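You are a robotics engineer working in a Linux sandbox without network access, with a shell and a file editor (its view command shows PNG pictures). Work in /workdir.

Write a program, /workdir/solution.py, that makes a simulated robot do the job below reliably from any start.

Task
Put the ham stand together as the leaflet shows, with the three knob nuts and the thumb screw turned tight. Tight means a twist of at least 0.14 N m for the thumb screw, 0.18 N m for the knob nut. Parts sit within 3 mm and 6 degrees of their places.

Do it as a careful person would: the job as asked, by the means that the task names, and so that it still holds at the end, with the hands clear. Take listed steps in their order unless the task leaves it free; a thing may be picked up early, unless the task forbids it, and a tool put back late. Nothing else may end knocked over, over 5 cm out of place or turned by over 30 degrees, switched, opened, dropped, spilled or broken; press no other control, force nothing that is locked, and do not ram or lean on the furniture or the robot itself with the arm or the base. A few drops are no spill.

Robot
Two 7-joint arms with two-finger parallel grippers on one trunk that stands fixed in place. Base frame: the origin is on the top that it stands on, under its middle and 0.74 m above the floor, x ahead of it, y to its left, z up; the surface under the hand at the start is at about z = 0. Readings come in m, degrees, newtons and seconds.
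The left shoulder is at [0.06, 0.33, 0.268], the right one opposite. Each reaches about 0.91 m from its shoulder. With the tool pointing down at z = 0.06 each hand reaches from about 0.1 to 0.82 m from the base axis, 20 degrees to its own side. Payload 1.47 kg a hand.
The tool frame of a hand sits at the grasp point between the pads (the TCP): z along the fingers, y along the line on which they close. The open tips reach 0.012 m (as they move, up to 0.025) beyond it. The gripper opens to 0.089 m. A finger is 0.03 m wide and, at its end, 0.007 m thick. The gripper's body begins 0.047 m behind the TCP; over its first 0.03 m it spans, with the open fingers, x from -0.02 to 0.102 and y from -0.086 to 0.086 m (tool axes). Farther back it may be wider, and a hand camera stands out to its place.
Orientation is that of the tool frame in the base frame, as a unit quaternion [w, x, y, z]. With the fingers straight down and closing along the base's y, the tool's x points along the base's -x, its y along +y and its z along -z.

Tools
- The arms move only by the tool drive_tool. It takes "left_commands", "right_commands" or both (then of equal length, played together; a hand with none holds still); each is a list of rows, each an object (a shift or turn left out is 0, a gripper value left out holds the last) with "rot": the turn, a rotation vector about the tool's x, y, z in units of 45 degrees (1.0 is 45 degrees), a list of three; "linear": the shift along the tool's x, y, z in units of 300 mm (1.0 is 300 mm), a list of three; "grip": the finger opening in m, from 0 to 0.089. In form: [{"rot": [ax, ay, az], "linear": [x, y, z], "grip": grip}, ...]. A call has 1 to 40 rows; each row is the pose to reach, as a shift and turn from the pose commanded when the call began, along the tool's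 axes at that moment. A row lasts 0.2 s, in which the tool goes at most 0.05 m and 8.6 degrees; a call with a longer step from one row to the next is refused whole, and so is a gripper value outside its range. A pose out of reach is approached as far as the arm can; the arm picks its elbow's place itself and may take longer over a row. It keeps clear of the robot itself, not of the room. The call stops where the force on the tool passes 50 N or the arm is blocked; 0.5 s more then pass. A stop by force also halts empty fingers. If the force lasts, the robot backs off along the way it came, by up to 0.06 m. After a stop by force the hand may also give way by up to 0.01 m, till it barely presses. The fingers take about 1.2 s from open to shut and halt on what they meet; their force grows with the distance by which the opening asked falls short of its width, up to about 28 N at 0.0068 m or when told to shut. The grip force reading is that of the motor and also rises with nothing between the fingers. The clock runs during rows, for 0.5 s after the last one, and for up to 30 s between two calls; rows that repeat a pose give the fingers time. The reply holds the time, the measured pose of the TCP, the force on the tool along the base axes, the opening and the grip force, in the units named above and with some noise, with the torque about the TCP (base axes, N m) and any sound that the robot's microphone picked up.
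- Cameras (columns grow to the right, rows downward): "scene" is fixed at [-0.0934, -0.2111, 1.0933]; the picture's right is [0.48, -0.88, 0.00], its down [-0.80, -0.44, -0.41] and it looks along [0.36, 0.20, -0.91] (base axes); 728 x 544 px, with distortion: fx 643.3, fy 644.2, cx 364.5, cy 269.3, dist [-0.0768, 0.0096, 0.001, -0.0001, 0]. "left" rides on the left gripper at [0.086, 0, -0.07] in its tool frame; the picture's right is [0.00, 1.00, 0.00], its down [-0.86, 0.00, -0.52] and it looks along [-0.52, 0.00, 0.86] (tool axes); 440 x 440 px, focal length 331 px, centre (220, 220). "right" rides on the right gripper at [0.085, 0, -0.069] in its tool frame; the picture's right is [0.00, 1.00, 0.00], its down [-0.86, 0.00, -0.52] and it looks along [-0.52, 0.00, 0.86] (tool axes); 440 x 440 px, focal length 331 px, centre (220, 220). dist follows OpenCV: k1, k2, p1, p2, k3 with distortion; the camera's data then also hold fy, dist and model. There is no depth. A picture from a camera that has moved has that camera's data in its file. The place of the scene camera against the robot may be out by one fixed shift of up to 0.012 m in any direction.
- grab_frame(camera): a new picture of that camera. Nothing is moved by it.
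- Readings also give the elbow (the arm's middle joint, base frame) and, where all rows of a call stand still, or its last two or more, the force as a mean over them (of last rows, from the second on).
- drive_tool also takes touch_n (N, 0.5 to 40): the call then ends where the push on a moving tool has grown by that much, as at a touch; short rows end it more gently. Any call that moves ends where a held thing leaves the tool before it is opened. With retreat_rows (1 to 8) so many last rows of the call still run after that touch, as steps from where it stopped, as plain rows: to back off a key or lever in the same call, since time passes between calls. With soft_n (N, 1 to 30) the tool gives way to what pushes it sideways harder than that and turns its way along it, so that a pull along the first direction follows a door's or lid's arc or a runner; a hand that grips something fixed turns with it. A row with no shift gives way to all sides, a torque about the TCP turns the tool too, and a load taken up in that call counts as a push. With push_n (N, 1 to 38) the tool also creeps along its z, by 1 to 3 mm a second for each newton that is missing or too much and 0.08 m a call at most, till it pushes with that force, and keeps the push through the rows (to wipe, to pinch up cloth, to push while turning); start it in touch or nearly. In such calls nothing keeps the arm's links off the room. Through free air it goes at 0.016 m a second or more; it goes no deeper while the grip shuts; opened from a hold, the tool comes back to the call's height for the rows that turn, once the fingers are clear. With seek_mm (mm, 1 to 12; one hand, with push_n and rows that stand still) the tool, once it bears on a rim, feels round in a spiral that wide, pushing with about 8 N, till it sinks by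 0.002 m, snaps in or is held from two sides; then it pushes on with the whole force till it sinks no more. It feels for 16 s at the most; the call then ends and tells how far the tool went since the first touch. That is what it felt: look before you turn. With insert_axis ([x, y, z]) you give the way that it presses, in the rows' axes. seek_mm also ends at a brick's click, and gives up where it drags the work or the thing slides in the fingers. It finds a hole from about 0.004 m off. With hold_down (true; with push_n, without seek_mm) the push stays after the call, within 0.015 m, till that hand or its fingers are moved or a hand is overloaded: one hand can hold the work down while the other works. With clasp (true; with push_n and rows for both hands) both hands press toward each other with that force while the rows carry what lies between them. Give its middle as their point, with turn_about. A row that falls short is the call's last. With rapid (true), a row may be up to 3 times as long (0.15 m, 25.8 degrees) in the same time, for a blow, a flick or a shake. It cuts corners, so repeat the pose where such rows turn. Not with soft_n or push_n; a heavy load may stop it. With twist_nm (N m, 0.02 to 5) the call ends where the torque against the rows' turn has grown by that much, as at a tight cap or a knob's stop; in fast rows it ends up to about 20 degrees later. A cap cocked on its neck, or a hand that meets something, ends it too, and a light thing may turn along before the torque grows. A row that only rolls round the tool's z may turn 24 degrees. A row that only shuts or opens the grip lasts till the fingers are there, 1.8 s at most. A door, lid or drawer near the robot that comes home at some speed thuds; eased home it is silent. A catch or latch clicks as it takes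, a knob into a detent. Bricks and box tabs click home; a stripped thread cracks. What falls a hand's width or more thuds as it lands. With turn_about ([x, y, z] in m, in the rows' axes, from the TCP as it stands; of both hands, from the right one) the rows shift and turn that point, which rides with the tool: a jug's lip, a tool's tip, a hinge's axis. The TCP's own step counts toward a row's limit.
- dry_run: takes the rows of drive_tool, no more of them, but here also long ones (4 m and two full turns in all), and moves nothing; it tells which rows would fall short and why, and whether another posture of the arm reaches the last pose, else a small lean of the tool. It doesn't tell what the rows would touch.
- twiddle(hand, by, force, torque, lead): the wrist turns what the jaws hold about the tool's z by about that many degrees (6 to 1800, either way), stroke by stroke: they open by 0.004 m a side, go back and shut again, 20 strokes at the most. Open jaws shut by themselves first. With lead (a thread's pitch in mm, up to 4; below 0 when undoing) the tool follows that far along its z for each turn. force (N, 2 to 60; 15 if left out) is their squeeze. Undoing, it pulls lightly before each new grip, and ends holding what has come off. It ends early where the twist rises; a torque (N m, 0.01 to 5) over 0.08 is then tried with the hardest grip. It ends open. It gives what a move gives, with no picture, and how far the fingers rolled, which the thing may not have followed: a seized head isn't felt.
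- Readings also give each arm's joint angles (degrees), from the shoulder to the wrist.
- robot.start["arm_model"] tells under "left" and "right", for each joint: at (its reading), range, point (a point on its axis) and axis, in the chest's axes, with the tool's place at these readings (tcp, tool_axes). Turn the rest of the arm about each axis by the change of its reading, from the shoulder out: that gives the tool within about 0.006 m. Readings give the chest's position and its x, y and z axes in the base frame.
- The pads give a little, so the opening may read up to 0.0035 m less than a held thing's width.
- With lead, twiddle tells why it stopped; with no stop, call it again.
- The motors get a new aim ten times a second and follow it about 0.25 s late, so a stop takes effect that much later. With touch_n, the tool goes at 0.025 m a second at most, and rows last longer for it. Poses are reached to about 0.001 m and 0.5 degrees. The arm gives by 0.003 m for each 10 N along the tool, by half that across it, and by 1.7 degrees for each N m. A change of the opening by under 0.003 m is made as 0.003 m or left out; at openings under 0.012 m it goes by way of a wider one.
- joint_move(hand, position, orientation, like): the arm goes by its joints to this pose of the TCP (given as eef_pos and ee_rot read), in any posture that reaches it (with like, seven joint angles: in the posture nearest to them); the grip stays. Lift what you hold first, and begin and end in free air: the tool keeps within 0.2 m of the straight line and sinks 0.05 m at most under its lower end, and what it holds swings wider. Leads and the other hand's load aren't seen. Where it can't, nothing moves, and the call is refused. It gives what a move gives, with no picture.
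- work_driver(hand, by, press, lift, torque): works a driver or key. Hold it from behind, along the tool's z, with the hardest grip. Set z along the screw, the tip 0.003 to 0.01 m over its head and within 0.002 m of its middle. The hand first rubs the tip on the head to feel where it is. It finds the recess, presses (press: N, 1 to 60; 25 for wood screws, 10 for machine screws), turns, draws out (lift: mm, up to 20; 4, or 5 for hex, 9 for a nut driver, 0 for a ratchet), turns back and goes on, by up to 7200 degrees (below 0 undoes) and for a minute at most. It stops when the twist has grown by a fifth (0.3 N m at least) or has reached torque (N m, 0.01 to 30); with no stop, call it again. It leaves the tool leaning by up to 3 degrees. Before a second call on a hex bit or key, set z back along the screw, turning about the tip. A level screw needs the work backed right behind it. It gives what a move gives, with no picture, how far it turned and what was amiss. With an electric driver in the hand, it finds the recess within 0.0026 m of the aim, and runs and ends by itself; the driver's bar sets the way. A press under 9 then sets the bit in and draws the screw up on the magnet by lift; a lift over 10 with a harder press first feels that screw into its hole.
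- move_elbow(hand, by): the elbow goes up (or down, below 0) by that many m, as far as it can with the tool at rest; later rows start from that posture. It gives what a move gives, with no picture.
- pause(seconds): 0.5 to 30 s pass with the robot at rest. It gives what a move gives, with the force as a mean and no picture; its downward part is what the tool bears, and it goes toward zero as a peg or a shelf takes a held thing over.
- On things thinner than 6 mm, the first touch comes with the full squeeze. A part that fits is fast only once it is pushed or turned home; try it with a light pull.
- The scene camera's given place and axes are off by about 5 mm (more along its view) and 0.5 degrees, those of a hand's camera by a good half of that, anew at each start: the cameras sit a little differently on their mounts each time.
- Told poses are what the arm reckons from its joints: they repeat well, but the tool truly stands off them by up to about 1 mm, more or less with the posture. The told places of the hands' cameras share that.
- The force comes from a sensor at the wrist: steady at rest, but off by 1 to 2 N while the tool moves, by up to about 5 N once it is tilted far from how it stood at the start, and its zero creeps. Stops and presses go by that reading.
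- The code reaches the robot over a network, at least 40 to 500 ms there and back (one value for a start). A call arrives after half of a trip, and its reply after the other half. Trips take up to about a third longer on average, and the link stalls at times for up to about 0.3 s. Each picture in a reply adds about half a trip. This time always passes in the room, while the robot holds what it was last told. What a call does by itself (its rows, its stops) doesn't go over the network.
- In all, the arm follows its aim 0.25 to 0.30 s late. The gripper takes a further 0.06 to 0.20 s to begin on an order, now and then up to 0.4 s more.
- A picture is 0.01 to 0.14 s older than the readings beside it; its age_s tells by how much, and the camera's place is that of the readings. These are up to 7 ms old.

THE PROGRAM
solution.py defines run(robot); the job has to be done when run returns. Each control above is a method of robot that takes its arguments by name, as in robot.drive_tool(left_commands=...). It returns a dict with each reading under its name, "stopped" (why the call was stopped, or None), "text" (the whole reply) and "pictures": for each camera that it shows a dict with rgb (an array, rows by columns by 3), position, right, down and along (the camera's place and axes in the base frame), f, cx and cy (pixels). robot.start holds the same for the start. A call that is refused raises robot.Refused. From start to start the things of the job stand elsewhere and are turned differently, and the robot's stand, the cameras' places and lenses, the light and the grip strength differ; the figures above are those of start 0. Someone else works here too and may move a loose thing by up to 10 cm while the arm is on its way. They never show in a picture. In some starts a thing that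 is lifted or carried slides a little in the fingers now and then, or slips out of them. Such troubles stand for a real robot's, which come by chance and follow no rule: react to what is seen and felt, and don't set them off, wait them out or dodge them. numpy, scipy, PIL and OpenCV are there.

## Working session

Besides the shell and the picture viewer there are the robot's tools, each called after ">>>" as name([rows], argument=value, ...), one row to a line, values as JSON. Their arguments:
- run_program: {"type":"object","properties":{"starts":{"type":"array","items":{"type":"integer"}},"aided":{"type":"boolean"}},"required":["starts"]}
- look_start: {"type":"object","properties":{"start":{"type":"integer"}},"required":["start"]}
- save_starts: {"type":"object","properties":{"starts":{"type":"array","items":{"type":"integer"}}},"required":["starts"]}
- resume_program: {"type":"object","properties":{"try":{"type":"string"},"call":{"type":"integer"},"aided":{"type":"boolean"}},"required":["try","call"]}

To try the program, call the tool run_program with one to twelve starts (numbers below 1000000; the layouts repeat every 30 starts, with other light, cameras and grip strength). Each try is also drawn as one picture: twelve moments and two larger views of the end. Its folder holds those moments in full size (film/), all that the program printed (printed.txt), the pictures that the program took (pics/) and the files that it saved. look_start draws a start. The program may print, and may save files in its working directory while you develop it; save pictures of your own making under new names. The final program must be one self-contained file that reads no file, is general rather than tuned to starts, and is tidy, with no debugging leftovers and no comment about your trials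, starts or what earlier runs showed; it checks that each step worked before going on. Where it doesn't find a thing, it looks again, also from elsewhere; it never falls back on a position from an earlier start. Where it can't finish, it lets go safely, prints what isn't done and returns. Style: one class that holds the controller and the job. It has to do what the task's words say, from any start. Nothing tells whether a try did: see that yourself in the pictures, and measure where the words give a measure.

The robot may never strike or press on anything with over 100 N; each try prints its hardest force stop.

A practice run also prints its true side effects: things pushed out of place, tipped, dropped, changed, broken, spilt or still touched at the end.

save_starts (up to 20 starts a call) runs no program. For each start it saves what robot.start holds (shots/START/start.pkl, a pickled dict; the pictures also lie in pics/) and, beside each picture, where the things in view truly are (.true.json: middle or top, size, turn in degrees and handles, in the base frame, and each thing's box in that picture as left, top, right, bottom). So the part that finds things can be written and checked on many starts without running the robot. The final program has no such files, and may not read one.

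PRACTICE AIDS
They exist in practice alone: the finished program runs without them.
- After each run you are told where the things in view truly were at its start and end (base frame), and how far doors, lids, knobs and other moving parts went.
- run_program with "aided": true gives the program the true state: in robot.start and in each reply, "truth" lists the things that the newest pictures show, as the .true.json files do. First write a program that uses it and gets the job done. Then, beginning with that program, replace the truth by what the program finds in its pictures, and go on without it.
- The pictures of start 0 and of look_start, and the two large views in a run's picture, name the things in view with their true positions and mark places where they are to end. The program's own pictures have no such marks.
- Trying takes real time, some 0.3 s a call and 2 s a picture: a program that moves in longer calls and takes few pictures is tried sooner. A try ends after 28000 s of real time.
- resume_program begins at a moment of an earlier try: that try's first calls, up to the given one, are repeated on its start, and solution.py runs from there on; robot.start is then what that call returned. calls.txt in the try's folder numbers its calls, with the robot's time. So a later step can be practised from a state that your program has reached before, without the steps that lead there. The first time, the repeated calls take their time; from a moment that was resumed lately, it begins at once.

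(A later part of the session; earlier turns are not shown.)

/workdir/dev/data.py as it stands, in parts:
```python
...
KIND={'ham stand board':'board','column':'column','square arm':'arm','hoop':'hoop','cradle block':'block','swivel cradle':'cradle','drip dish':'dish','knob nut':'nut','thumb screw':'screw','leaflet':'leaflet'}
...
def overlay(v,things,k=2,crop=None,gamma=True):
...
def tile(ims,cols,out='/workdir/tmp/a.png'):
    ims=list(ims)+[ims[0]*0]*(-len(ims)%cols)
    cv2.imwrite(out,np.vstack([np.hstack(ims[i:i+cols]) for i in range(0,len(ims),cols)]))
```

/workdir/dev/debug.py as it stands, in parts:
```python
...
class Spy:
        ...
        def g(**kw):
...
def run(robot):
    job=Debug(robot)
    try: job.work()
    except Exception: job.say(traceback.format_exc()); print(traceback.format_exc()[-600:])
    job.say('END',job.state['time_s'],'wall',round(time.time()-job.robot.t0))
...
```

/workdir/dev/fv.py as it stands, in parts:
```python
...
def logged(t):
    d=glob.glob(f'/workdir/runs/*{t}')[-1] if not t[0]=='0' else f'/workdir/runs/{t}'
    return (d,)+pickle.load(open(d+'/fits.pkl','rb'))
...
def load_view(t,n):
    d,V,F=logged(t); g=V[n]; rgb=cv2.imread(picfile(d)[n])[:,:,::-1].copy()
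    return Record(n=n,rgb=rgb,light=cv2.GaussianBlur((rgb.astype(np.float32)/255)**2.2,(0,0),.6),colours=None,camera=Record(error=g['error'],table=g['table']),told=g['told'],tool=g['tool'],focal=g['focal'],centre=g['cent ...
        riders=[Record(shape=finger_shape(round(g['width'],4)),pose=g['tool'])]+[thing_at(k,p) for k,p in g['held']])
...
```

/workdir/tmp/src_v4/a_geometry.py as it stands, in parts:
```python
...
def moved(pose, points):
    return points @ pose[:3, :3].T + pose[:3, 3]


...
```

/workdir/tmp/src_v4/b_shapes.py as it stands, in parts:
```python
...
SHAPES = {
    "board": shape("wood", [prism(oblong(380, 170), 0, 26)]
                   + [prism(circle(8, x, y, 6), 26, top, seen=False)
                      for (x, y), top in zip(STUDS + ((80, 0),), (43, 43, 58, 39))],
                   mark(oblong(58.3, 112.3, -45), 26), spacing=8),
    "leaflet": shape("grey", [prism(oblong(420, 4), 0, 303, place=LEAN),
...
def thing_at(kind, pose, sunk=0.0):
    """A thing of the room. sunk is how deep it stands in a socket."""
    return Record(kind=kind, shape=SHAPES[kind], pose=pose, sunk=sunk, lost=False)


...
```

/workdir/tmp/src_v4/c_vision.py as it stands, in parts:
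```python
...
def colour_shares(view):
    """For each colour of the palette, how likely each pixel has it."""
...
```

>>> run_program(starts=[125,126,129,130,134,137,138,139,141,144,145,147], aided=true)

```text
start 125: the program ran to its end; ended at 229 s after 96 calls; force stops 0; side effects: none; picture: runs/020_start125/film.png
truly, at the start (base frame, m): ham stand board middle [0.279, 0.218, 0.029], turned -87.0 degrees; column middle [0.07, 0.584, 0.043], turned -74.0 degrees; square arm middle [0.205, 0.575, 0.067], turned -90.0 degrees; hoop middle [0.29, 0.575, 0.063], turned -90.0 degrees; cradle block middle [0.037, -0.16, 0.01], turned -106.0 degrees; swivel cradle middle [0.344, -0.237, 0.031], turned 60.0 degrees; drip dish middle [0.476, -0.149, 0.012], turned 139.0 degrees; knob nut middle [0.439, 0.054, 0.01], turned 71.0 degrees; knob nut middle [0.371, 0.446, 0.01], turned -76.0 degrees; knob nut middle [0.45, 0.219, 0.01], turned 78.0 degrees; thumb screw middle [0.099, -0.043, 0.019], turned 75.0 degrees; leaflet middle [0.615, 0.146, 0.133], turned -91.0 degrees
truly, at the end (base frame, m): ham stand board middle [0.28, 0.179, 0.029], turned -87.0 degrees; column middle [0.274, 0.314, 0.069], turned -87.0 degrees; square arm middle [0.205, 0.575, 0.067], turned -90.0 degrees; hoop middle [0.29, 0.575, 0.063], turned -90.0 degrees; cradle block middle [0.037, -0.16, 0.01], turned -106.0 degrees; swivel cradle middle [0.344, -0.237, 0.031], turned 60.0 degrees; drip dish middle [0.476, -0.149, 0.012], turned 139.0 degrees; knob nut middle [0.146, 0.248, 0.01], turned 168.0 degrees; knob nut middle [0.371, 0.446, 0.01], turned -76.0 degrees; knob nut middle [0.45, 0.219, 0.01], turned 78.0 degrees
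column: slipped (on purpose)
first knob nut: slipped (on purpose)
g.pose,thing.shape.middle)*1000).tolist(),s.err(thing.kind,thing.pose))
                                                                                                 ~~~~~^^^^^^^^^^^^^^^^^^^^^^^
  File "solution.py", line 1658, in err
    return 'err %s yaw%.0f tilt %.0f/%s'%(np.round((c-t['centre'])*1000,1).tolist(),(heading(pose)-t['yaw']+m/2)%m-m/2,math.degrees(math.acos(min(1,pose[2,2]))),t['tilt'])
                                                                                                                                    ~~~~~~~~~^^^^^^^^^^^^^^^^^^
ValueError: math domain error

start 126: the program ran to its end; ended at 698 s after 322 calls; force stops 0; side effects: none; picture: runs/020_start126/film.png
truly, at the start (base frame, m): ham stand board middle [0.261, 0.279, 0.029], turned -91.0 degrees; column middle [0.439, 0.484, 0.043], turned -1.0 degrees; square arm middle [0.255, 0.625, 0.067], turned -90.0 degrees; hoop middle [0.34, 0.625, 0.063], turned -90.0 degrees; cradle block middle [0.41, -0.031, 0.01], turned -28.0 degrees; swivel cradle middle [0.06, 0.128, 0.031], turned -29.0 degrees; drip dish middle [0.117, -0.099, 0.012], turned 155.0 degrees; knob nut middle [0.412, 0.337, 0.01], turned -25.0 degrees; knob nut middle [0.397, 0.175, 0.01], turned -29.0 degrees; knob nut middle [0.404, 0.101, 0.01], turned 69.0 degrees; thumb screw middle [0.231, -0.053, 0.019], turned -178.0 degrees; leaflet middle [0.641, 0.297, 0.133], turned -89.0 degrees
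truly, at the end (base frame, m): ham stand board middle [0.258, 0.141, 0.029], turned -90.0 degrees; column middle [0.268, 0.368, 0.032], turned 87.0 degrees; square arm middle [0.255, 0.625, 0.067], turned -90.0 degrees; hoop middle [0.34, 0.625, 0.063], turned -90.0 degrees; cradle block middle [0.258, 0.051, 0.036], turned -90.0 degrees; swivel cradle middle [0.162, 0.056, 0.045], turned 164.0 degrees; drip dish middle [0.258, 0.186, 0.032], turned -91.0 degrees; knob nut middle [0.258, 0.101, 0.063], turned -76.0 degrees; knob nut middle [0.319, 0.275, 0.048], turned -46.0 degrees; knob nut middle [0.199, 0.276, 0.048], turned 89.0 degrees; thumb screw middle [0.52, -0.16, 0.019], turned -150.0 degrees
column: slipped (on purpose)
GAVE UP column
first knob nut: slipped (on purpose)
cradle block: the block is not where it was
cradle block: slipped (on purpose)
third knob nut: slipped (on purpose)
swivel cradle: slipped (on purpose)
GAVE UP swivel cradle
drip dish: slipped (on purpose)
The ham stand is put together.

start 129: the program ran to its end; ended at 661 s after 311 calls; force stops 0; side effects: none; picture: runs/020_start129/film.png
truly, at the start (base frame, m): ham stand board middle [0.278, 0.17, 0.029], turned -90.0 degrees; column middle [0.472, 0.442, 0.043], turned 129.0 degrees; square arm middle [0.255, 0.525, 0.067], turned -90.0 degrees; hoop middle [0.34, 0.525, 0.063], turned -90.0 degrees; cradle block middle [0.208, -0.159, 0.01], turned 179.0 degrees; swivel cradle middle [0.44, -0.248, 0.031], turned 113.0 degrees; drip dish middle [0.458, -0.081, 0.012], turned 161.0 degrees; knob nut middle [0.126, 0.152, 0.01], turned 79.0 degrees; knob nut middle [0.451, 0.166, 0.01], turned -171.0 degrees; knob nut middle [0.444, 0.06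, 0.01], turned 162.0 degrees; thumb screw middle [0.104, -0.038, 0.019], turned -78.0 degrees; leaflet middle [0.65, 0.103, 0.133], turned -87.0 degrees
truly, at the end (base frame, m): ham stand board middle [0.277, 0.17, 0.029], turned -90.0 degrees; column middle [0.278, 0.305, 0.069], turned 90.0 degrees; square arm middle [0.268, 0.434, 0.027], turned 87.0 degrees; hoop middle [0.34, 0.525, 0.063], turned -90.0 degrees; cradle block middle [0.27, -0.037, 0.031], turned -89.0 degrees; drip dish middle [0.276, 0.216, 0.032], turned 90.0 degrees; knob nut middle [0.217, 0.305, 0.048], turned 15.0 degrees; knob nut middle [0.337, 0.305, 0.048], turned 180.0 degrees; knob nut middle [0.277, 0.13, 0.063], turned -114.0 degrees
column: slipped (on purpose)
first knob nut: slipped (on purpose)
cradle block: slipped (on purpose)
GAVE UP cradle block
third knob nut: slipped (on purpose)
square arm: slipped (on purpose)
GAVE UP square arm
drip dish: slipped (on purpose)
drip dish: slipped (on purpose)
The ham stand is put together.

start 130: the program ran to its end; ended at 460 s after 228 calls; force stops 0; side effects: none; picture: runs/020_start130/film.png
truly, at the start (base frame, m): ham stand board middle [0.29, 0.052, 0.029], turned -90.0 degrees; column middle [0.506, 0.308, 0.043], turned -121.0 degrees; square arm middle [0.255, 0.425, 0.067], turned -90.0 degrees; hoop middle [0.34, 0.425, 0.063], turned -90.0 degrees; cradle block middle [0.122, -0.17, 0.01], turned -91.0 degrees; swivel cradle middle [0.355, -0.335, 0.037], turned -90.0 degrees; drip dish middle [0.379, -0.214, 0.012], turned -2.0 degrees; knob nut middle [0.479, -0.043, 0.01], turned -61.0 degrees; knob nut middle [0.471, 0.148, 0.01], turned 75.0 degrees; knob nut middle [0.477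, -0.265, 0.01], turned -66.0 degrees; thumb screw middle [0.213, -0.44, 0.019], turned -140.0 degrees; leaflet middle [0.66, -0.011, 0.133], turned -90.0 degrees
truly, at the end (base frame, m): ham stand board middle [0.29, 0.051, 0.029], turned -90.0 degrees; column middle [0.417, 0.226, 0.06], turned -113.0 degrees; square arm middle [0.255, 0.425, 0.067], turned -90.0 degrees; hoop middle [0.34, 0.425, 0.063], turned -90.0 degrees; cradle block middle [0.223, -0.106, 0.036], turned -91.0 degrees; swivel cradle middle [0.355, -0.335, 0.037], turned -90.0 degrees; drip dish middle [0.291, 0.11, 0.038], turned 93.0 degrees; knob nut middle [0.23, 0.186, 0.048], turned -28.0 degrees; knob nut middle [0.35, 0.186, 0.048], turned 60.0 degrees; knob nut middle [0.289, 0.011, 0.063], turned 26.0 degrees; thumb screw middle [0.213, -0.44, 0.019], turned -140.0 degrees
column: slipped (on purpose)
GAVE UP column
first knob nut: slipped (on purpose)
cradle block: slipped (on purpose)
GAVE UP cradle block
third knob nut: slipped (on purpose)
drip dish: slipped (on purpose)
drip dish: slipped (on purpose)
drip dish: no hand can move the dish
drip dish: no hand can move the dish
drip dish: no hand can move the dish
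drip dish: the dish is not seen in the fingers
drip dish: the dish lies otherwise than was planned for
FAILED drip dish
The ham stand is put together.

start 134: the program ran to its end; ended at 591 s after 329 calls; force stops 0; side effects: none; picture: runs/020_start134/film.png
truly, at the start (base frame, m): ham stand board middle [0.26, -0.088, 0.029], turned 0.0 degrees; column middle [0.271, 0.44, 0.043], turned 110.0 degrees; square arm middle [0.255, 0.325, 0.067], turned -90.0 degrees; hoop middle [0.34, 0.325, 0.063], turned -90.0 degrees; cradle block middle [0.303, -0.275, 0.01], turned 11.0 degrees; swivel cradle middle [0.44, -0.43, 0.031], turned 168.0 degrees; drip dish middle [0.427, -0.285, 0.012], turned 1.0 degrees; knob nut middle [0.441, 0.209, 0.01], turned -48.0 degrees; knob nut middle [0.382, 0.101, 0.01], turned 13.0 degrees; thumb screw middle [0.263, -0.38, 0.019], turned -19.0 degrees; leaflet middle [0.619, -0.083, 0.133], turned -85.0 degrees
truly, at the end (base frame, m): ham stand board middle [0.287, -0.088, 0.029], turned 0.0 degrees; column middle [0.152, -0.089, 0.069], turned 0.0 degrees; square arm middle [0.172, -0.203, 0.011], turned 106.0 degrees; hoop middle [0.34, 0.325, 0.063], turned -90.0 degrees; cradle block middle [0.378, -0.087, 0.036], turned 2.0 degrees; swivel cradle middle [0.423, -0.086, 0.059], turned 179.0 degrees; drip dish middle [0.242, -0.089, 0.032], turned 0.0 degrees; knob nut middle [0.153, -0.149, 0.048], turned -60.0 degrees; knob nut middle [0.327, -0.088, 0.063], turned -150.0 degrees; knob nut middle [0.152, -0.029, 0.048], turned -105.0 degrees; thumb screw middle [0.263, -0.38, 0.019], turned -19.0 degrees
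column: slipped (on purpose)
first knob nut: slipped (on purpose)
cradle block: slipped (on purpose)
third knob nut: slipped (on purpose)
swivel cradle: slipped (on purpose)
square arm: slipped (on purpose)
square arm: no hand can move the arm
square arm: no hand can move the arm
square arm: no hand can move the arm
square arm: no hand can move the arm
square arm: no hand can move the arm
square arm: no hand can move the arm
FAILED square arm
drip dish: slipped (on purpose)
drip dish: slipped (on purpose)
The ham stand is put together.

start 137: the program ran to its end; ended at 950 s after 415 calls; force stops 0; side effects: none; picture: runs/020_start137/film.png
truly, at the start (base frame, m): ham stand board middle [0.295, -0.05, 0.029], turned -90.0 degrees; column middle [0.393, 0.226, 0.043], turned 133.0 degrees; square arm middle [0.255, 0.325, 0.067], turned -90.0 degrees; hoop middle [0.34, 0.325, 0.063], turned -90.0 degrees; cradle block middle [0.244, -0.333, 0.01], turned -141.0 degrees; swivel cradle middle [0.363, -0.493, 0.031], turned -168.0 degrees; drip dish middle [0.44, -0.268, 0.012], turned -174.0 degrees; knob nut middle [0.138, 0.175, 0.01], turned -52.0 degrees; knob nut middle [0.145, -0.072, 0.01], turned -8.0 degrees; knob nut middle [0.614, -0.271, 0.01], turned 89.0 degrees; thumb screw middle [0.287, -0.571, 0.019], turned -7.0 degrees; leaflet middle [0.589, 0.057, 0.133], turned -92.0 degrees
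truly, at the end (base frame, m): ham stand board middle [0.292, -0.049, 0.029], turned -89.0 degrees; column middle [0.29, 0.086, 0.069], turned 91.0 degrees; square arm middle [0.461, 0.469, 0.011], turned -90.0 degrees; hoop middle [0.34, 0.325, 0.063], turned -90.0 degrees; cradle block middle [0.288, -0.254, 0.032], turned -106.0 degrees; swivel cradle middle [0.363, -0.493, 0.031], turned -168.0 degrees; drip dish middle [0.291, -0.001, 0.035], turned -89.0 degrees; knob nut middle [0.229, 0.085, 0.048], turned -74.0 degrees; knob nut middle [0.349, 0.087, 0.048], turned 13.0 degrees; knob nut middle [0.292, -0.089, 0.063], turned 107.0 degrees; thumb screw middle [0.287, -0.571, 0.019], turned -7.0 degrees
column: slipped (on purpose)
first knob nut: slipped (on purpose)
cradle block: slipped (on purpose)
GAVE UP cradle block
third knob nut: there is no free way for the left hand
third knob nut: slipped (on purpose)
square arm: slipped (on purpose)
square arm: the board is not where it was
square arm: the board is not where it was
square arm: the board is not where it was
square arm: the board is not where it was
square arm: the board is not where it was
FAILED square arm
drip dish: slipped (on purpose)
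drip dish: the drip dish does not sit right
drip dish: slipped (on purpose)
drip dish: the drip dish does not sit right
The ham stand is put together.

start 138: the program ran to its end; ended at 926 s after 455 calls; force stops 0; side effects: none; picture: runs/020_start138/film.png
truly, at the start (base frame, m): ham stand board middle [0.275, 0.19, 0.029], turned -83.0 degrees; column middle [0.206, 0.473, 0.043], turned -73.0 degrees; square arm middle [0.205, 0.575, 0.067], turned -90.0 degrees; hoop middle [0.29, 0.575, 0.063], turned -90.0 degrees; cradle block middle [0.213, -0.07, 0.01], turned -169.0 degrees; swivel cradle middle [0.03, -0.138, 0.031], turned 120.0 degrees; drip dish middle [0.383, -0.085, 0.012], turned -116.0 degrees; knob nut middle [0.342, 0.451, 0.01], turned -78.0 degrees; knob nut middle [0.444, 0.244, 0.01], turned 19.0 degrees; knob nut middle [0.087, 0.186, 0.01], turned -9.0 degrees; thumb screw middle [0.017, 0.095, 0.019], turned -25.0 degrees; leaflet middle [0.602, 0.167, 0.133], turned -86.0 degrees
truly, at the end (base frame, m): ham stand board middle [0.279, 0.151, 0.029], turned -83.0 degrees; column middle [0.262, 0.286, 0.069], turned -83.0 degrees; square arm middle [0.261, 0.285, 0.094], turned -173.0 degrees; hoop middle [0.295, 0.317, 0.082], turned -103.0 degrees; cradle block middle [0.29, 0.061, 0.036], turned -84.0 degrees; swivel cradle middle [0.295, 0.016, 0.059], turned 99.0 degrees; drip dish middle [0.275, 0.197, 0.032], turned -83.0 degrees; knob nut middle [0.322, 0.293, 0.048], turned -128.0 degrees; knob nut middle [0.203, 0.278, 0.048], turned -39.0 degrees; knob nut middle [0.284, 0.112, 0.063], turned -21.0 degrees; thumb screw middle [0.017, 0.095, 0.019], turned -25.0 degrees
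column: slipped (on purpose)
first knob nut: slipped (on purpose)
cradle block: slipped (on purpose)
cradle block: the block lies otherwise than was planned for
third knob nut: slipped (on purpose)
swivel cradle: slipped (on purpose)
swivel cradle: slipped (on purpose)
square arm: slipped (on purpose)
hoop: slipped (on purpose)
GAVE UP hoop
drip dish: slipped (on purpose)
drip dish: slipped (on purpose)
The ham stand is put together.

start 139: the program ran to its end; ended at 434 s after 206 calls; force stops 0; side effects: none; picture: runs/020_start139/film.png
truly, at the start (base frame, m): ham stand board middle [0.333, -0.042, 0.029], turned -90.0 degrees; column middle [0.331, 0.202, 0.043], turned 99.0 degrees; square arm middle [0.255, 0.325, 0.067], turned -90.0 degrees; hoop middle [0.34, 0.325, 0.063], turned -90.0 degrees; cradle block middle [0.154, -0.512, 0.01], turned -165.0 degrees; swivel cradle middle [0.334, -0.328, 0.031], turned 30.0 degrees; drip dish middle [0.464, -0.296, 0.012], turned 96.0 degrees; knob nut middle [0.479, 0.292, 0.01], turned -18.0 degrees; knob nut middle [0.213, -0.218, 0.01], turned -97.0 degrees; knob nut middle [0.465, 0.149, 0.01], turned -176.0 degrees; thumb screw middle [0.123, -0.21, 0.019], turned 71.0 degrees; leaflet middle [0.639, -0.021, 0.133], turned -90.0 degrees
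truly, at the end (base frame, m): ham stand board middle [0.333, -0.042, 0.029], turned -89.0 degrees; column middle [0.329, 0.19, 0.032], turned -88.0 degrees; square arm middle [0.255, 0.325, 0.067], turned -90.0 degrees; hoop middle [0.34, 0.325, 0.063], turned -90.0 degrees; cradle block middle [0.371, -0.128, 0.051], turned -89.0 degrees; swivel cradle middle [0.334, -0.328, 0.031], turned 30.0 degrees; drip dish middle [0.332, 0.003, 0.032], turned -89.0 degrees; knob nut middle [0.391, 0.093, 0.048], turned -74.0 degrees; knob nut middle [0.333, -0.082, 0.063], turned -75.0 degrees; knob nut middle [0.407, 0.133, 0.038], turned 163.0 degrees; thumb screw middle [0.123, -0.21, 0.019], turned 71.0 degrees
column: slipped (on purpose)
GAVE UP column
first knob nut: slipped (on purpose)
GAVE UP first knob nut
cradle block: slipped (on purpose)
GAVE UP cradle block
third knob nut: slipped (on purpose)
drip dish: slipped (on purpose)
drip dish: slipped (on purpose)
The ham stand is put together.

start 141: the program ran to its end; ended at 786 s after 392 calls; force stops 0; side effects: none; picture: runs/020_start141/film.png
truly, at the start (base frame, m): ham stand board middle [0.295, 0.05, 0.029], turned -90.0 degrees; column middle [0.26, 0.326, 0.043], turned -104.0 degrees; square arm middle [0.255, 0.425, 0.067], turned -90.0 degrees; hoop middle [0.34, 0.425, 0.063], turned -90.0 degrees; cradle block middle [0.332, -0.194, 0.01], turned -3.0 degrees; drip dish middle [0.6, -0.229, 0.012], turned -139.0 degrees; knob nut middle [0.371, 0.536, 0.01], turned -147.0 degrees; knob nut middle [0.152, 0.069, 0.01], turned -134.0 degrees; knob nut middle [0.417, 0.104, 0.01], turned 89.0 degrees; thumb screw middle [0.095, -0.108, 0.019], turned 7.0 degrees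; leaflet middle [0.584, 0.119, 0.133], turned -100.0 degrees
truly, at the end (base frame, m): ham stand board middle [0.295, 0.05, 0.029], turned -90.0 degrees; column middle [0.295, 0.185, 0.069], turned -90.0 degrees; square arm middle [0.296, 0.184, 0.094], turned -90.0 degrees; hoop middle [0.323, 0.33, 0.011], turned -82.0 degrees; cradle block middle [0.314, -0.131, 0.036], turned -50.0 degrees; drip dish middle [0.295, 0.095, 0.032], turned -89.0 degrees; knob nut middle [0.295, 0.01, 0.063], turned 148.0 degrees; knob nut middle [0.235, 0.185, 0.048], turned -136.0 degrees; knob nut middle [0.355, 0.185, 0.048], turned 60.0 degrees; thumb screw middle [0.095, -0.108, 0.019], turned 7.0 degrees
column: slipped (on purpose)
first knob nut: the nut is not where it was
first knob nut: slipped (on purpose)
cradle block: slipped (on purpose)
GAVE UP cradle block
third knob nut: slipped (on purpose)
square arm: slipped (on purpose)
hoop: slipped (on purpose)
hoop: the board is not where it was
hoop: the board is not where it was
hoop: the board is not where it was
hoop: the board is not where it was
hoop: the board is not where it was
hoop: the board is not where it was
FAILED hoop
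drip dish: slipped (on purpose)
drip dish: slipped (on purpose)
The ham stand is put together.

start 144: the program ran to its end; ended at 723 s after 359 calls; force stops 0; side effects: ham nut0 on the floor; picture: runs/020_start144/film.png
truly, at the start (base frame, m): ham stand board middle [0.295, 0.05, 0.029], turned -90.0 degrees; column middle [0.257, 0.331, 0.043], turned -119.0 degrees; square arm middle [0.255, 0.425, 0.067], turned -90.0 degrees; hoop middle [0.34, 0.425, 0.063], turned -90.0 degrees; cradle block middle [0.236, -0.23, 0.01], turned 172.0 degrees; swivel cradle middle [0.35, -0.401, 0.021], turned -149.0 degrees; drip dish middle [0.498, -0.275, 0.012], turned 115.0 degrees; knob nut middle [0.447, 0.207, 0.01], turned -52.0 degrees; knob nut middle [0.147, 0.005, 0.01], turned 147.0 degrees; thumb screw middle [0.435, -0.158, 0.019], turned -104.0 degrees; leaflet middle [0.639, 0.028, 0.133], turned -93.0 degrees
truly, at the end (base frame, m): 
column: slipped (on purpose)
first knob nut: slipped (on purpose)
GAVE UP first knob nut
cradle block: slipped (on purpose)
third knob nut: slipped (on purpose)
GAVE UP third knob nut
swivel cradle: slipped (on purpose)
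swivel cradle: slipped (on purpose)
square arm: slipped (on purpose)
GAVE UP square arm
drip dish: slipped (on purpose)
drip dish: slipped (on purpose)
The ham stand is put together.

start 145: the program ran to its end; ended at 740 s after 354 calls; force stops 0; side effects: none; picture: runs/020_start145/film.png
truly, at the start (base frame, m): ham stand board middle [0.258, 0.272, 0.029], turned -81.0 degrees; column middle [0.17, 0.54, 0.043], turned 96.0 degrees; square arm middle [0.255, 0.625, 0.067], turned -90.0 degrees; hoop middle [0.34, 0.625, 0.063], turned -90.0 degrees; cradle block middle [0.213, -0.033, 0.01], turned -10.0 degrees; swivel cradle middle [0.293, -0.187, 0.031], turned 18.0 degrees; drip dish middle [0.517, -0.101, 0.012], turned 174.0 degrees; knob nut middle [0.435, 0.434, 0.01], turned 16.0 degrees; knob nut middle [0.429, 0.1, 0.01], turned 41.0 degrees; knob nut middle [0.472, 0.167, 0.01], turned -142.0 degrees; thumb screw middle [0.105, -0.124, 0.019], turned -140.0 degrees; leaflet middle [0.637, 0.265, 0.133], turned -92.0 degrees
truly, at the end (base frame, m): ham stand board middle [0.275, 0.144, 0.029], turned -81.0 degrees; column middle [0.243, 0.37, 0.032], turned -79.0 degrees; square arm middle [0.255, 0.625, 0.067], turned -90.0 degrees; hoop middle [0.34, 0.625, 0.063], turned -90.0 degrees; cradle block middle [0.29, 0.055, 0.036], turned -81.0 degrees; swivel cradle middle [0.301, -0.147, 0.055], turned 35.0 degrees; drip dish middle [0.271, 0.203, 0.038], turned -70.0 degrees; knob nut middle [0.282, 0.104, 0.063], turned -65.0 degrees; knob nut middle [0.194, 0.267, 0.048], turned 24.0 degrees; knob nut middle [0.313, 0.287, 0.048], turned -156.0 degrees; thumb screw middle [0.105, -0.124, 0.019], turned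 -140.0 degrees
column: the block slipped out of the fingers
column: slipped (on purpose)
GAVE UP column
first knob nut: slipped (on purpose)
cradle block: slipped (on purpose)
third knob nut: slipped (on purpose)
swivel cradle: slipped (on purpose)
GAVE UP swivel cradle
drip dish: the dish slipped out of the fingers
drip dish: slipped (on purpose)
drip dish: slipped (on purpose)
drip dish: no hand can move the dish
drip dish: no hand can move the dish
drip dish: no hand can move the dish
drip dish: the dish is not seen in the fingers
FAILED drip dish
The ham stand is put together.

start 147: the program ran to its end; ended at 831 s after 427 calls; force stops 0; side effects: none; picture: runs/020_start147/film.png
truly, at the start (base frame, m): ham stand board middle [0.245, 0.2, 0.029], turned -90.0 degrees; column middle [0.417, 0.456, 0.043], turned 97.0 degrees; square arm middle [0.205, 0.575, 0.067], turned -90.0 degrees; hoop middle [0.29, 0.575, 0.063], turned -90.0 degrees; cradle block middle [0.198, -0.104, 0.01], turned -13.0 degrees; swivel cradle middle [0.284, -0.256, 0.031], turned 18.0 degrees; drip dish middle [0.43, 0.077, 0.012], turned -179.0 degrees; knob nut middle [0.077, 0.236, 0.01], turned -95.0 degrees; knob nut middle [0.457, 0.205, 0.01], turned 159.0 degrees; knob nut middle [0.331, -0.063, 0.01], turned -90.0 degrees; thumb screw middle [0.078, -0.212, 0.019], turned -14.0 degrees; leaflet middle [0.597, 0.168, 0.133], turned -88.0 degrees
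truly, at the end (base frame, m): ham stand board middle [0.244, 0.121, 0.029], turned -90.0 degrees; column middle [0.243, 0.256, 0.069], turned 90.0 degrees; square arm middle [0.243, 0.255, 0.094], turned -90.0 degrees; hoop middle [0.303, 0.254, 0.042], turned 126.0 degrees; cradle block middle [0.283, 0.006, 0.036], turned -80.0 degrees; swivel cradle middle [0.284, -0.256, 0.031], turned 18.0 degrees; drip dish middle [0.245, 0.166, 0.032], turned -90.0 degrees; knob nut middle [0.244, 0.081, 0.063], turned 59.0 degrees; knob nut middle [0.304, 0.256, 0.048], turned -165.0 degrees; knob nut middle [0.184, 0.256, 0.048], turned -61.0 degrees; thumb screw middle [0.078, -0.212, 0.019], turned -14.0 degrees
column: slipped (on purpose)
first knob nut: slipped (on purpose)
cradle block: slipped (on purpose)
GAVE UP cradle block
third knob nut: slipped (on purpose)
square arm: slipped (on purpose)
hoop: slipped (on purpose)
GAVE UP hoop
drip dish: slipped (on purpose)
drip dish: slipped (on purpose)
The ham stand is put together.
```

```bash
cd /workdir; sed -i 's/math.acos(min(1,pose\[2,2\]))/math.acos(np.clip(pose[2,2],-1,1))/' dev/debug.py; cat dev/data.py dev/fv.py; ls runs/020_start126 | head; grep -h -A0 -E "^(-- DROP|-- find|   found|!! NOT|!!!!)" runs/020_start1{26,29,30}/dbg.txt | cut -c1-120
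```

```text
import pickle,glob,json,sys,time,os
def src(*names):
    for n in names: exec(compile(open(f'/workdir/src/{n}.py').read(),f'/workdir/src/{n}.py','exec'),globals())
KIND={'ham stand board':'board','column':'column','square arm':'arm','hoop':'hoop','cradle block':'block','swivel cradle':'cradle','drip dish':'dish','knob nut':'nut','thumb screw':'screw','leaflet':'leaflet'}
SURVEYS=sorted(glob.glob('/workdir/runs/009_*')+[d for d in glob.glob('/workdir/runs/011_*') if not d.endswith('start0')]+glob.glob('/workdir/runs/012_*'),key=lambda d:int(d.split('start')[1])%30)
def survey(d):
    log=pickle.load(open(d+'/log.pkl','rb')); pics=[]; T={}
    for n,kw,o in log[:14]:
        for t in o.get('truth',[]): T[(t['name'],tuple(t['centre']))]=t
        if n=='grab_frame' and kw['camera']!='scene': pics.append((kw['camera'],o['pictures'][kw['camera']]))
    return log[0][2],pics,list(T.values())
def truepose(t):
    return shift(t['centre'][0],t['centre'][1],t['foot_top_z'][0])@turn(z=t['yaw'])
def quatpose(p,q): 
    T=shift(*p); T[:3,:3]=Rotation.from_quat(list(q[1:])+list(q[:1])).as_matrix(); return T
def views_of(d,upto=14):
    log=pickle.load(open(d+'/log.pkl','rb')); st=log[0][2]; cams={h:Record(error=np.eye(4),table=None,mount=inverse(quatpose(st[h+'_eef_pos'],st[h+'_ee_rot']))@picture_pose(st['pictures'][h]) if h in st['pictures'] else None) for h in HANDS}
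    for c in cams.values():
        if c.mount is None: c.mount=shift(.086,0,-.07)@turn(-24.39,-24.37,87.55)
    pass; V=[]; T={}
    for i,(n,kw,o) in enumerate(log[:upto]):
        if 'left_eef_pos' in o: last=o
        for t in o.get('truth',[]): T[(t['name'],tuple(t['centre']))]=t
        if n=='grab_frame' and kw['camera']!='scene':
            h=kw['camera']; v=new_view(o['pictures'][h],cams[h],last[h+'_eef_pos'],last[h+'_width']); v.hand=h; v.call=i; v.truth=o.get('truth'); V.append(v)
    for h in HANDS:
        if any(v.hand==h for v in V): cams[h].table=table_light([v for v in V if v.hand==h][:8])
    for v in V: v.colours=colour_shares(v)
    return V,cams,list(T.values())
def overlay(v,things,k=2,crop=None,gamma=True):
    im=v.rgb[:,:,::-1]; im=(np.sqrt(im/255.)*255).astype(np.uint8) if gamma else im.copy()
    im=cv2.resize(im,None,fx=k,fy=k,interpolation=cv2.INTER_CUBIC)
    for t in things:
        s=edge_samples(v,t,[o for o in things+v.riders if o is not t],3)
        if s:
            for q in projected(v,s.points)[0]: cv2.circle(im,tuple(np.round(((q+.5)*k-.5)*16).astype(int)),14,(255,0,255),-1,cv2.LINE_AA,4)
    if crop is not None:
        c=np.clip(projected(v,crop[0])[0],crop[1]/2,440-crop[1]/2); a=((c-crop[1]/2)*k).astype(int); im=im[a[1]:a[1]+crop[1]*k,a[0]:a[0]+crop[1]*k]
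    return im
def tile(ims,cols,out='/workdir/tmp/a.png'):
    ims=list(ims)+[ims[0]*0]*(-len(ims)%cols)
    cv2.imwrite(out,np.vstack([np.hstack(ims[i:i+cols]) for i in range(0,len(ims),cols)]))
# view logged fits: fv.py out-cols crop k  try:fit[:which] ...
exec(open('/workdir/dev/data.py').read()); src('a_geometry','b_shapes','c_vision','d_arms','e_job')
@functools.lru_cache(None)
def logged(t):
    d=glob.glob(f'/workdir/runs/*{t}')[-1] if not t[0]=='0' else f'/workdir/runs/{t}'
    return (d,)+pickle.load(open(d+'/fits.pkl','rb'))
@functools.lru_cache(None)
def picfile(d):
    N=[int(l.split()[0]) for l in open(d+'/dbg.txt') if l.split()[1:2]==['pic']]; P=sorted([p for p in glob.glob(d+'/pics/*.png') if '/000_' not in p],key=lambda p:int(os.path.basename(p).split('_')[0]))
    return dict(zip(N,P[-len(N):]))
def load_view(t,n):
    d,V,F=logged(t); g=V[n]; rgb=cv2.imread(picfile(d)[n])[:,:,::-1].copy()
    return Record(n=n,rgb=rgb,light=cv2.GaussianBlur((rgb.astype(np.float32)/255)**2.2,(0,0),.6),colours=None,camera=Record(error=g['error'],table=g['table']),told=g['told'],tool=g['tool'],focal=g['focal'],centre=g['centre'],width=g['width'],
        riders=[Record(shape=finger_shape(round(g['width'],4)),pose=g['tool'])]+[thing_at(k,p) for k,p in g['held']])
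def load_fit(t,i):
    f=Record(**logged(t)[2][i]); f.V=[load_view(t,n) for n in f.views]; f.things=[thing_at(k,p) for k,p in f.others]; f.thing=thing_at(f.kind,f.prior)
    if f.pivot is not None: f.V[0].riders[1]=f.thing
    return f
def show(f,pose,crop,k,extra=(),at=None):
    v=f.V[-1]; t=thing_at(f.kind,f.prior if pose is None else pose); keep=v.riders
    if f.pivot is not None: v.riders=v.riders[:1]
    im=overlay(v,[] if pose is None else [t,*extra],k,(moved(t.pose,t.shape.middle) if at is None else at,crop)); v.riders=keep; return im
if __name__=='__main__':
    cols,crop,k=map(int,sys.argv[1:4]); ims=[]
    for a in sys.argv[4:]:
        t,i,w=a.split(':'); f=load_fit(t,int(i))
        for c in w:
            im=show(f,{'p':f.prior,'n':f.near,'f':f.far,'r':None}[c],crop,k).copy(); cv2.putText(im,f'{t[4:]}:{i}{c}',(4,14),0,.45,(0,255,255)); ims.append(im)
    tile(ims,cols)
calls.txt
dbg.txt
film
film.png
fits.pkl
pics
printed.txt
solution.py
-- DROP column way 11/12
--
-- find 20 column [259.0, 276.0, 26.0]
--
!! NOT FOUND
!!!! FAILED column
--
-- DROP nut hover
--
-- find 41 block [460.0, -10.0, 1.0]
--
   found True [515.0, 17.0, 10.0] err [0.7, 0.8, 0.0] yaw0 tilt 0/0
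--
-- DROP block way 4/8
--
-- find 44 block [322.0, 55.0, 97.0]
--
   found True [421.0, 71.0, 10.0] err [-0.2, 0.9, -0.0] yaw0 tilt 0/180
--
-- DROP nut way 5/8
--
-- find 55 nut [287.0, 120.0, 102.0]
--
   found True [300.0, 110.0, 36.0] err [-0.3, -0.2, -0.5] yaw10 tilt 0/0
--
-- DROP cradle way 6/8
--
-- find 77 cradle [257.0, 7.0, 29.0]
--
!! NOT FOUND
!!!! FAILED swivel cradle
--
-- DROP dish way 11/12
--
-- DROP column way 3/7
--
-- find 2 column [334.0, 330.0, 102.0]
--
   found True [368.0, 405.0, 43.0] err [-0.3, -0.1, -0.5] yaw0 tilt 0/0
--
-- DROP nut way 8/26
--
-- find 13 nut [361.0, -25.0, 442.0]
--
   found True [337.0, -141.0, 10.0] 
--
-- DROP block way 7/12
--
-- find 36 block [278.0, 24.0, 101.0]
--
!! NOT FOUND
!!!! FAILED cradle block
--
-- DROP nut hover
--
-- DROP arm way 8/13
--
-- find 50 arm [291.0, 357.0, 151.0]
--
!! NOT FOUND
!!!! FAILED square arm
--
-- DROP dish way 16/18
--
-- find 59 dish [277.0, 215.0, 20.0]
--
   found True [279.0, 182.0, 38.0] err [-0.2, 0.1, 0.0] yaw0 tilt 0/0
--
-- DROP dish way 16/26
--
-- find 68 dish [277.0, 214.0, 20.0]
--
   found True [293.0, 223.0, 38.0] err [0.6, 0.5, 0.0] yaw-0 tilt 0/0
--
-- DROP column way 3/7
--
-- find 2 column [353.0, 201.0, 95.0]
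--
!! NOT FOUND
!!!! FAILED column
--
-- DROP nut hover
--
-- DROP block way 3/6
--
-- find 23 block [268.0, -65.0, 99.0]
--
!! NOT FOUND
!!!! FAILED cradle block
--
-- DROP nut hover
--
-- DROP dish way 12/16
--
-- find 40 dish [290.0, 96.0, 20.0]
--
   found True [309.0, 59.0, 38.0] err [0.4, 0.1, 0.0] yaw-0 tilt 0/0
--
-- DROP dish way 1/2
--
!!!! FAILED drip dish
```

```bash
cd /workdir; export OMP_NUM_THREADS=1 OPENBLAS_NUM_THREADS=1; cat > dev/dr.py <<'E'
# all find records
exec(open('/workdir/dev/fv.py').read().split("if __name__")[0])
NAME={v:k for k,v in KIND.items()}
def finds(pat='020_*'):
    out=[]
    for d in sorted(glob.glob('/workdir/runs/'+pat)):
        t=os.path.basename(d)
        if not os.path.exists(d+'/fits.pkl'): continue
        _,V,F=logged(t)
        for i,f in enumerate(F):
            if f.get('find') and 'last' in f:
                ns=[n for n in V if f['first']<n<=f['last']][:3]
                if not ns: continue
                T=[x for n in ns for x in V[n]['truth'] if KIND.get(x['name'])==f['kind']]
                oth=[moved(p,SHAPES[k].middle) for k,p in f['others'] if k==f['kind']]
                T=[x for x in T if all(math.dist(x['centre'],o)>.014 for o in oth)]
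                out.append(Record(run=t,i=i,ns=ns,T=T[-1] if T else None,ok='pose' in f,**{k:f[k] for k in('kind','prior','others','outline')},pose=f.get('pose')))
    return out
def load_find(c):
    c.V=[load_view(c.run,n) for n in c.ns]
    tb=[g['table'] for g in logged(c.run)[1].values()]
    for v in c.V: v.colours=colour_shares(v)
    c.things=[thing_at(k,p) for k,p in c.others]
    return c
if __name__=='__main__':
    for j,c in enumerate(finds()):
        T=c.T; print(j,c.run[9:],c.i,c.kind,len(c.ns),'OK ' if c.ok else 'BAD',T and ([round(a*1000) for a in T['centre']],T['yaw'],T['tilt']), '%.1f'%(1000*math.dist(moved(c.pose,SHAPES[c.kind].middle),T['centre'])) if c.ok and T else '')
    print(T)
E
python3 dev/dr.py
```

```text
0 125 21 nut 2 OK  ([146, 248, 10], 168.0, 180) 0.8
1 126 20 column 3 BAD ([267, 368, 32], 87.0, 116) 
2 126 41 block 2 OK  ([514, 16, 10], -29.0, 0) 1.1
3 126 44 block 2 OK  ([421, 70, 10], -77.0, 180) 0.9
4 126 55 nut 2 OK  ([300, 110, 36], -59.0, 0) 0.6
5 126 77 cradle 3 BAD ([162, 56, 45], 164.0, 115) 
6 129 2 column 2 OK  ([368, 405, 43], 75.0, 0) 0.6
7 129 13 nut 2 OK  None 
8 129 36 block 3 BAD None 
9 129 50 arm 3 BAD ([268, 434, 27], 87.0, 74) 
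10 129 59 dish 2 OK  ([279, 182, 38], -105.0, 0) 0.3
11 129 68 dish 2 OK  ([292, 222, 38], 73.0, 0) 0.8
12 130 2 column 3 BAD ([417, 226, 60], -113.0, 13) 
13 130 23 block 3 BAD ([223, -106, 36], -91.0, 0) 
14 130 40 dish 2 OK  ([309, 59, 38], 77.0, 0) 0.4
15 134 5 column 2 OK  ([247, -32, 69], 15.0, 0) 0.6
16 134 34 block 2 OK  ([360, -152, 36], -2.0, 0) 0.7
17 134 45 nut 2 OK  None 
18 134 78 arm 2 OK  ([172, -203, 11], 106.0, 90) 0.9
19 137 14 nut 2 OK  ([-58, 137, 10], -170.0, 0) 0.6
20 137 37 block 3 BAD ([288, -254, 32], -106.0, 16) 
21 137 46 nut 2 OK  ([518, -188, 10], -123.0, 180) 1.3
22 137 71 arm 2 OK  ([361, 211, 11], -93.0, 90) 1.3
23 137 79 board 2 OK  ([292, -49, 29], -89.0, 0) 1.8
24 137 82 board 2 OK  ([292, -49, 29], -89.0, 0) 1.9
25 137 85 board 2 OK  ([292, -49, 29], -89.0, 0) 1.9
26 137 88 board 2 OK  ([292, -49, 29], -89.0, 0) 1.7
27 137 91 board 2 OK  ([292, -49, 29], -89.0, 0) 2.2
28 137 92 arm 2 OK  ([461, 469, 11], -90.0, 90) 1.3
29 138 23 nut 2 OK  ([151, 205, 10], -24.0, 0) 1.5
30 138 52 block 2 OK  ([314, 49, 42], -99.0, 16) 6.4
31 138 88 cradle 3 OK  ([265, -16, 56], 102.0, 13) 6.5
32 138 116 hoop 3 BAD ([295, 317, 82], -102.0, 19) 
33 138 119 dish 2 OK  ([579, -340, 12], -150.0, 0) 1.3
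34 138 122 dish 2 OK  ([549, -364, 12], -133.0, 0) 1.0
35 139 8 column 3 BAD ([329, 190, 32], -88.0, 116) 
36 139 11 nut 3 BAD ([408, 133, 38], 163.0, 38) 
37 139 30 block 3 BAD ([371, -128, 51], -89.0, 90) 
38 139 41 dish 2 OK  ([479, -195, 12], -150.0, 0) 0.7
39 141 8 column 2 OK  ([294, 217, 69], -88.0, 0) 1.8
40 141 19 nut 2 OK  ([407, 30, 10], 78.0, 0) 2.1
41 141 22 nut 2 OK  ([171, 116, 10], -125.0, 0) 2.3
42 141 45 block 3 BAD ([314, -131, 36], -50.0, 0) 
43 141 56 arm 2 OK  ([408, 338, 11], 139.0, 90) 0.9
44 141 73 hoop 2 OK  ([321, 330, 11], -97.0, 90) 24.0
45 141 78 board 2 OK  ([295, 50, 29], -90.0, 0) 1.1
46 141 81 board 2 OK  ([295, 50, 29], -90.0, 0) 1.2
47 141 84 board 2 OK  ([295, 50, 29], -90.0, 0) 1.2
48 141 87 board 2 OK  ([295, 50, 29], -90.0, 0) 1.3
49 141 90 board 2 OK  ([295, 50, 29], -90.0, 0) 1.0
50 141 93 board 2 OK  ([295, 50, 29], -90.0, 0) 1.2
51 141 94 hoop 2 OK  ([323, 330, 11], -82.0, 90) 24.4
52 141 103 dish 2 OK  ([306, 56, 38], -113.0, 0) 1.7
53 141 106 dish 2 OK  ([312, 92, 38], -85.0, 0) 1.4
54 144 24 nut 3 BAD None 
55 144 43 nut 3 BAD None 
56 144 46 cradle 2 OK  None 
57 144 58 cradle 2 OK  None 
58 144 84 arm 3 BAD None 
59 145 3 block 2 OK  ([641, -159, 10], -58.0, 0) 0.2
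60 145 15 column 3 BAD ([243, 372, 32], -79.0, 116) 
61 145 24 nut 2 OK  ([215, 262, 36], 54.0, 0) 1.0
62 145 47 block 2 OK  ([360, 46, 36], -64.0, 0) 0.6
63 145 58 nut 2 OK  ([384, 204, 10], -26.0, 0) 1.3
64 145 71 cradle 3 BAD ([301, -147, 55], 35.0, 0) 
65 145 74 dish 2 OK  ([517, -101, 12], 175.0, 0) 0.7
66 145 83 dish 2 OK  ([290, 166, 38], -83.0, 0) 0.8
67 147 41 block 3 BAD ([281, 5, 42], -78.0, 15) 
68 147 50 nut 2 OK  ([242, 120, 36], -15.0, 180) 1.1
69 147 78 arm 2 OK  ([216, 378, 11], 9.0, 90) 1.1
70 147 101 hoop 3 BAD ([303, 254, 42], 126.0, 94) 
{'name': 'hoop', 'centre': [0.303, 0.254, 0.042], 'size': [0.022, 0.078, 0.114], 'yaw': 126.0, 'tilt': 94, 'foot_top_z': [0.024, 0.06]}
```

```bash
cd /workdir; export OMP_NUM_THREADS=1 OPENBLAS_NUM_THREADS=1; cat > dev/dr2.py <<'E'
exec(open('/workdir/dev/dr.py').read().split("if __name__")[0])
C=finds(); ims=[]
for j in map(int,sys.argv[1:]):
    c=load_find(C[j])
    for v in c.V[:2]:
        at=np.array(c.T['centre']) if c.T else moved(c.prior,SHAPES[c.kind].middle)*(1,1,0)
        im=cv2.resize(overlay(v,[],1,(at,220 if c.T else 440)),(260,260),interpolation=cv2.INTER_CUBIC); cv2.putText(im,f'{j} {c.kind}',(4,14),0,.45,(0,255,255)); ims.append(im)
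tile(ims,6)
E
python3 dev/dr2.py 1 5 8 9 12 13 20 32 35 36 37 42 44 54 55
```

```text
Traceback (most recent call last):
  File "/workdir/dev/dr2.py", line 1, in <module>
    exec(open('/workdir/dev/dr.py').read().split("if __name__")[0])
    ~~~~^^^^^^^^^^^^^^^^^^^^^^^^^^^^^^^^^^^^^^^^^^^^^^^^^^^^^^^^^^^
  File "<string>", line 2
    exec(open('/workdir/dev/fv.py').read().split("
                                                 ^
SyntaxError: unterminated string literal (detected at line 2)
```

View /workdir/tmp/a.png

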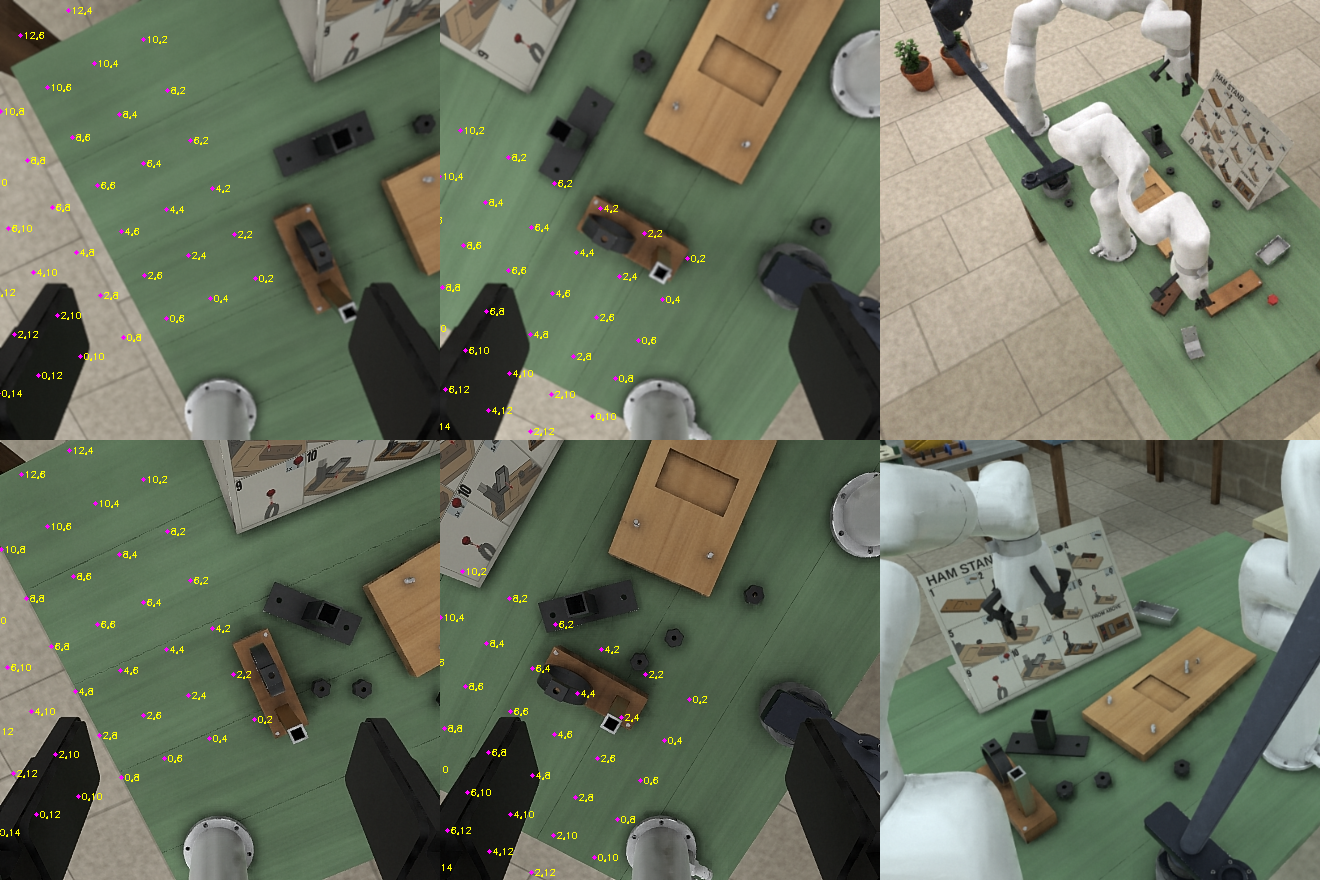

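```bash
cd /workdir; export OMP_NUM_THREADS=1 OPENBLAS_NUM_THREADS=1; sed -i '1s/.*/exec(open("\/workdir\/dev\/dr.py").read().split("\\nif __name__")[0])/' dev/dr2.py; python3 dev/dr2.py 1 5 8 9 12 13 20 32 35 36 37 42 44 54 55 && echo ok
```

```text
ok
```

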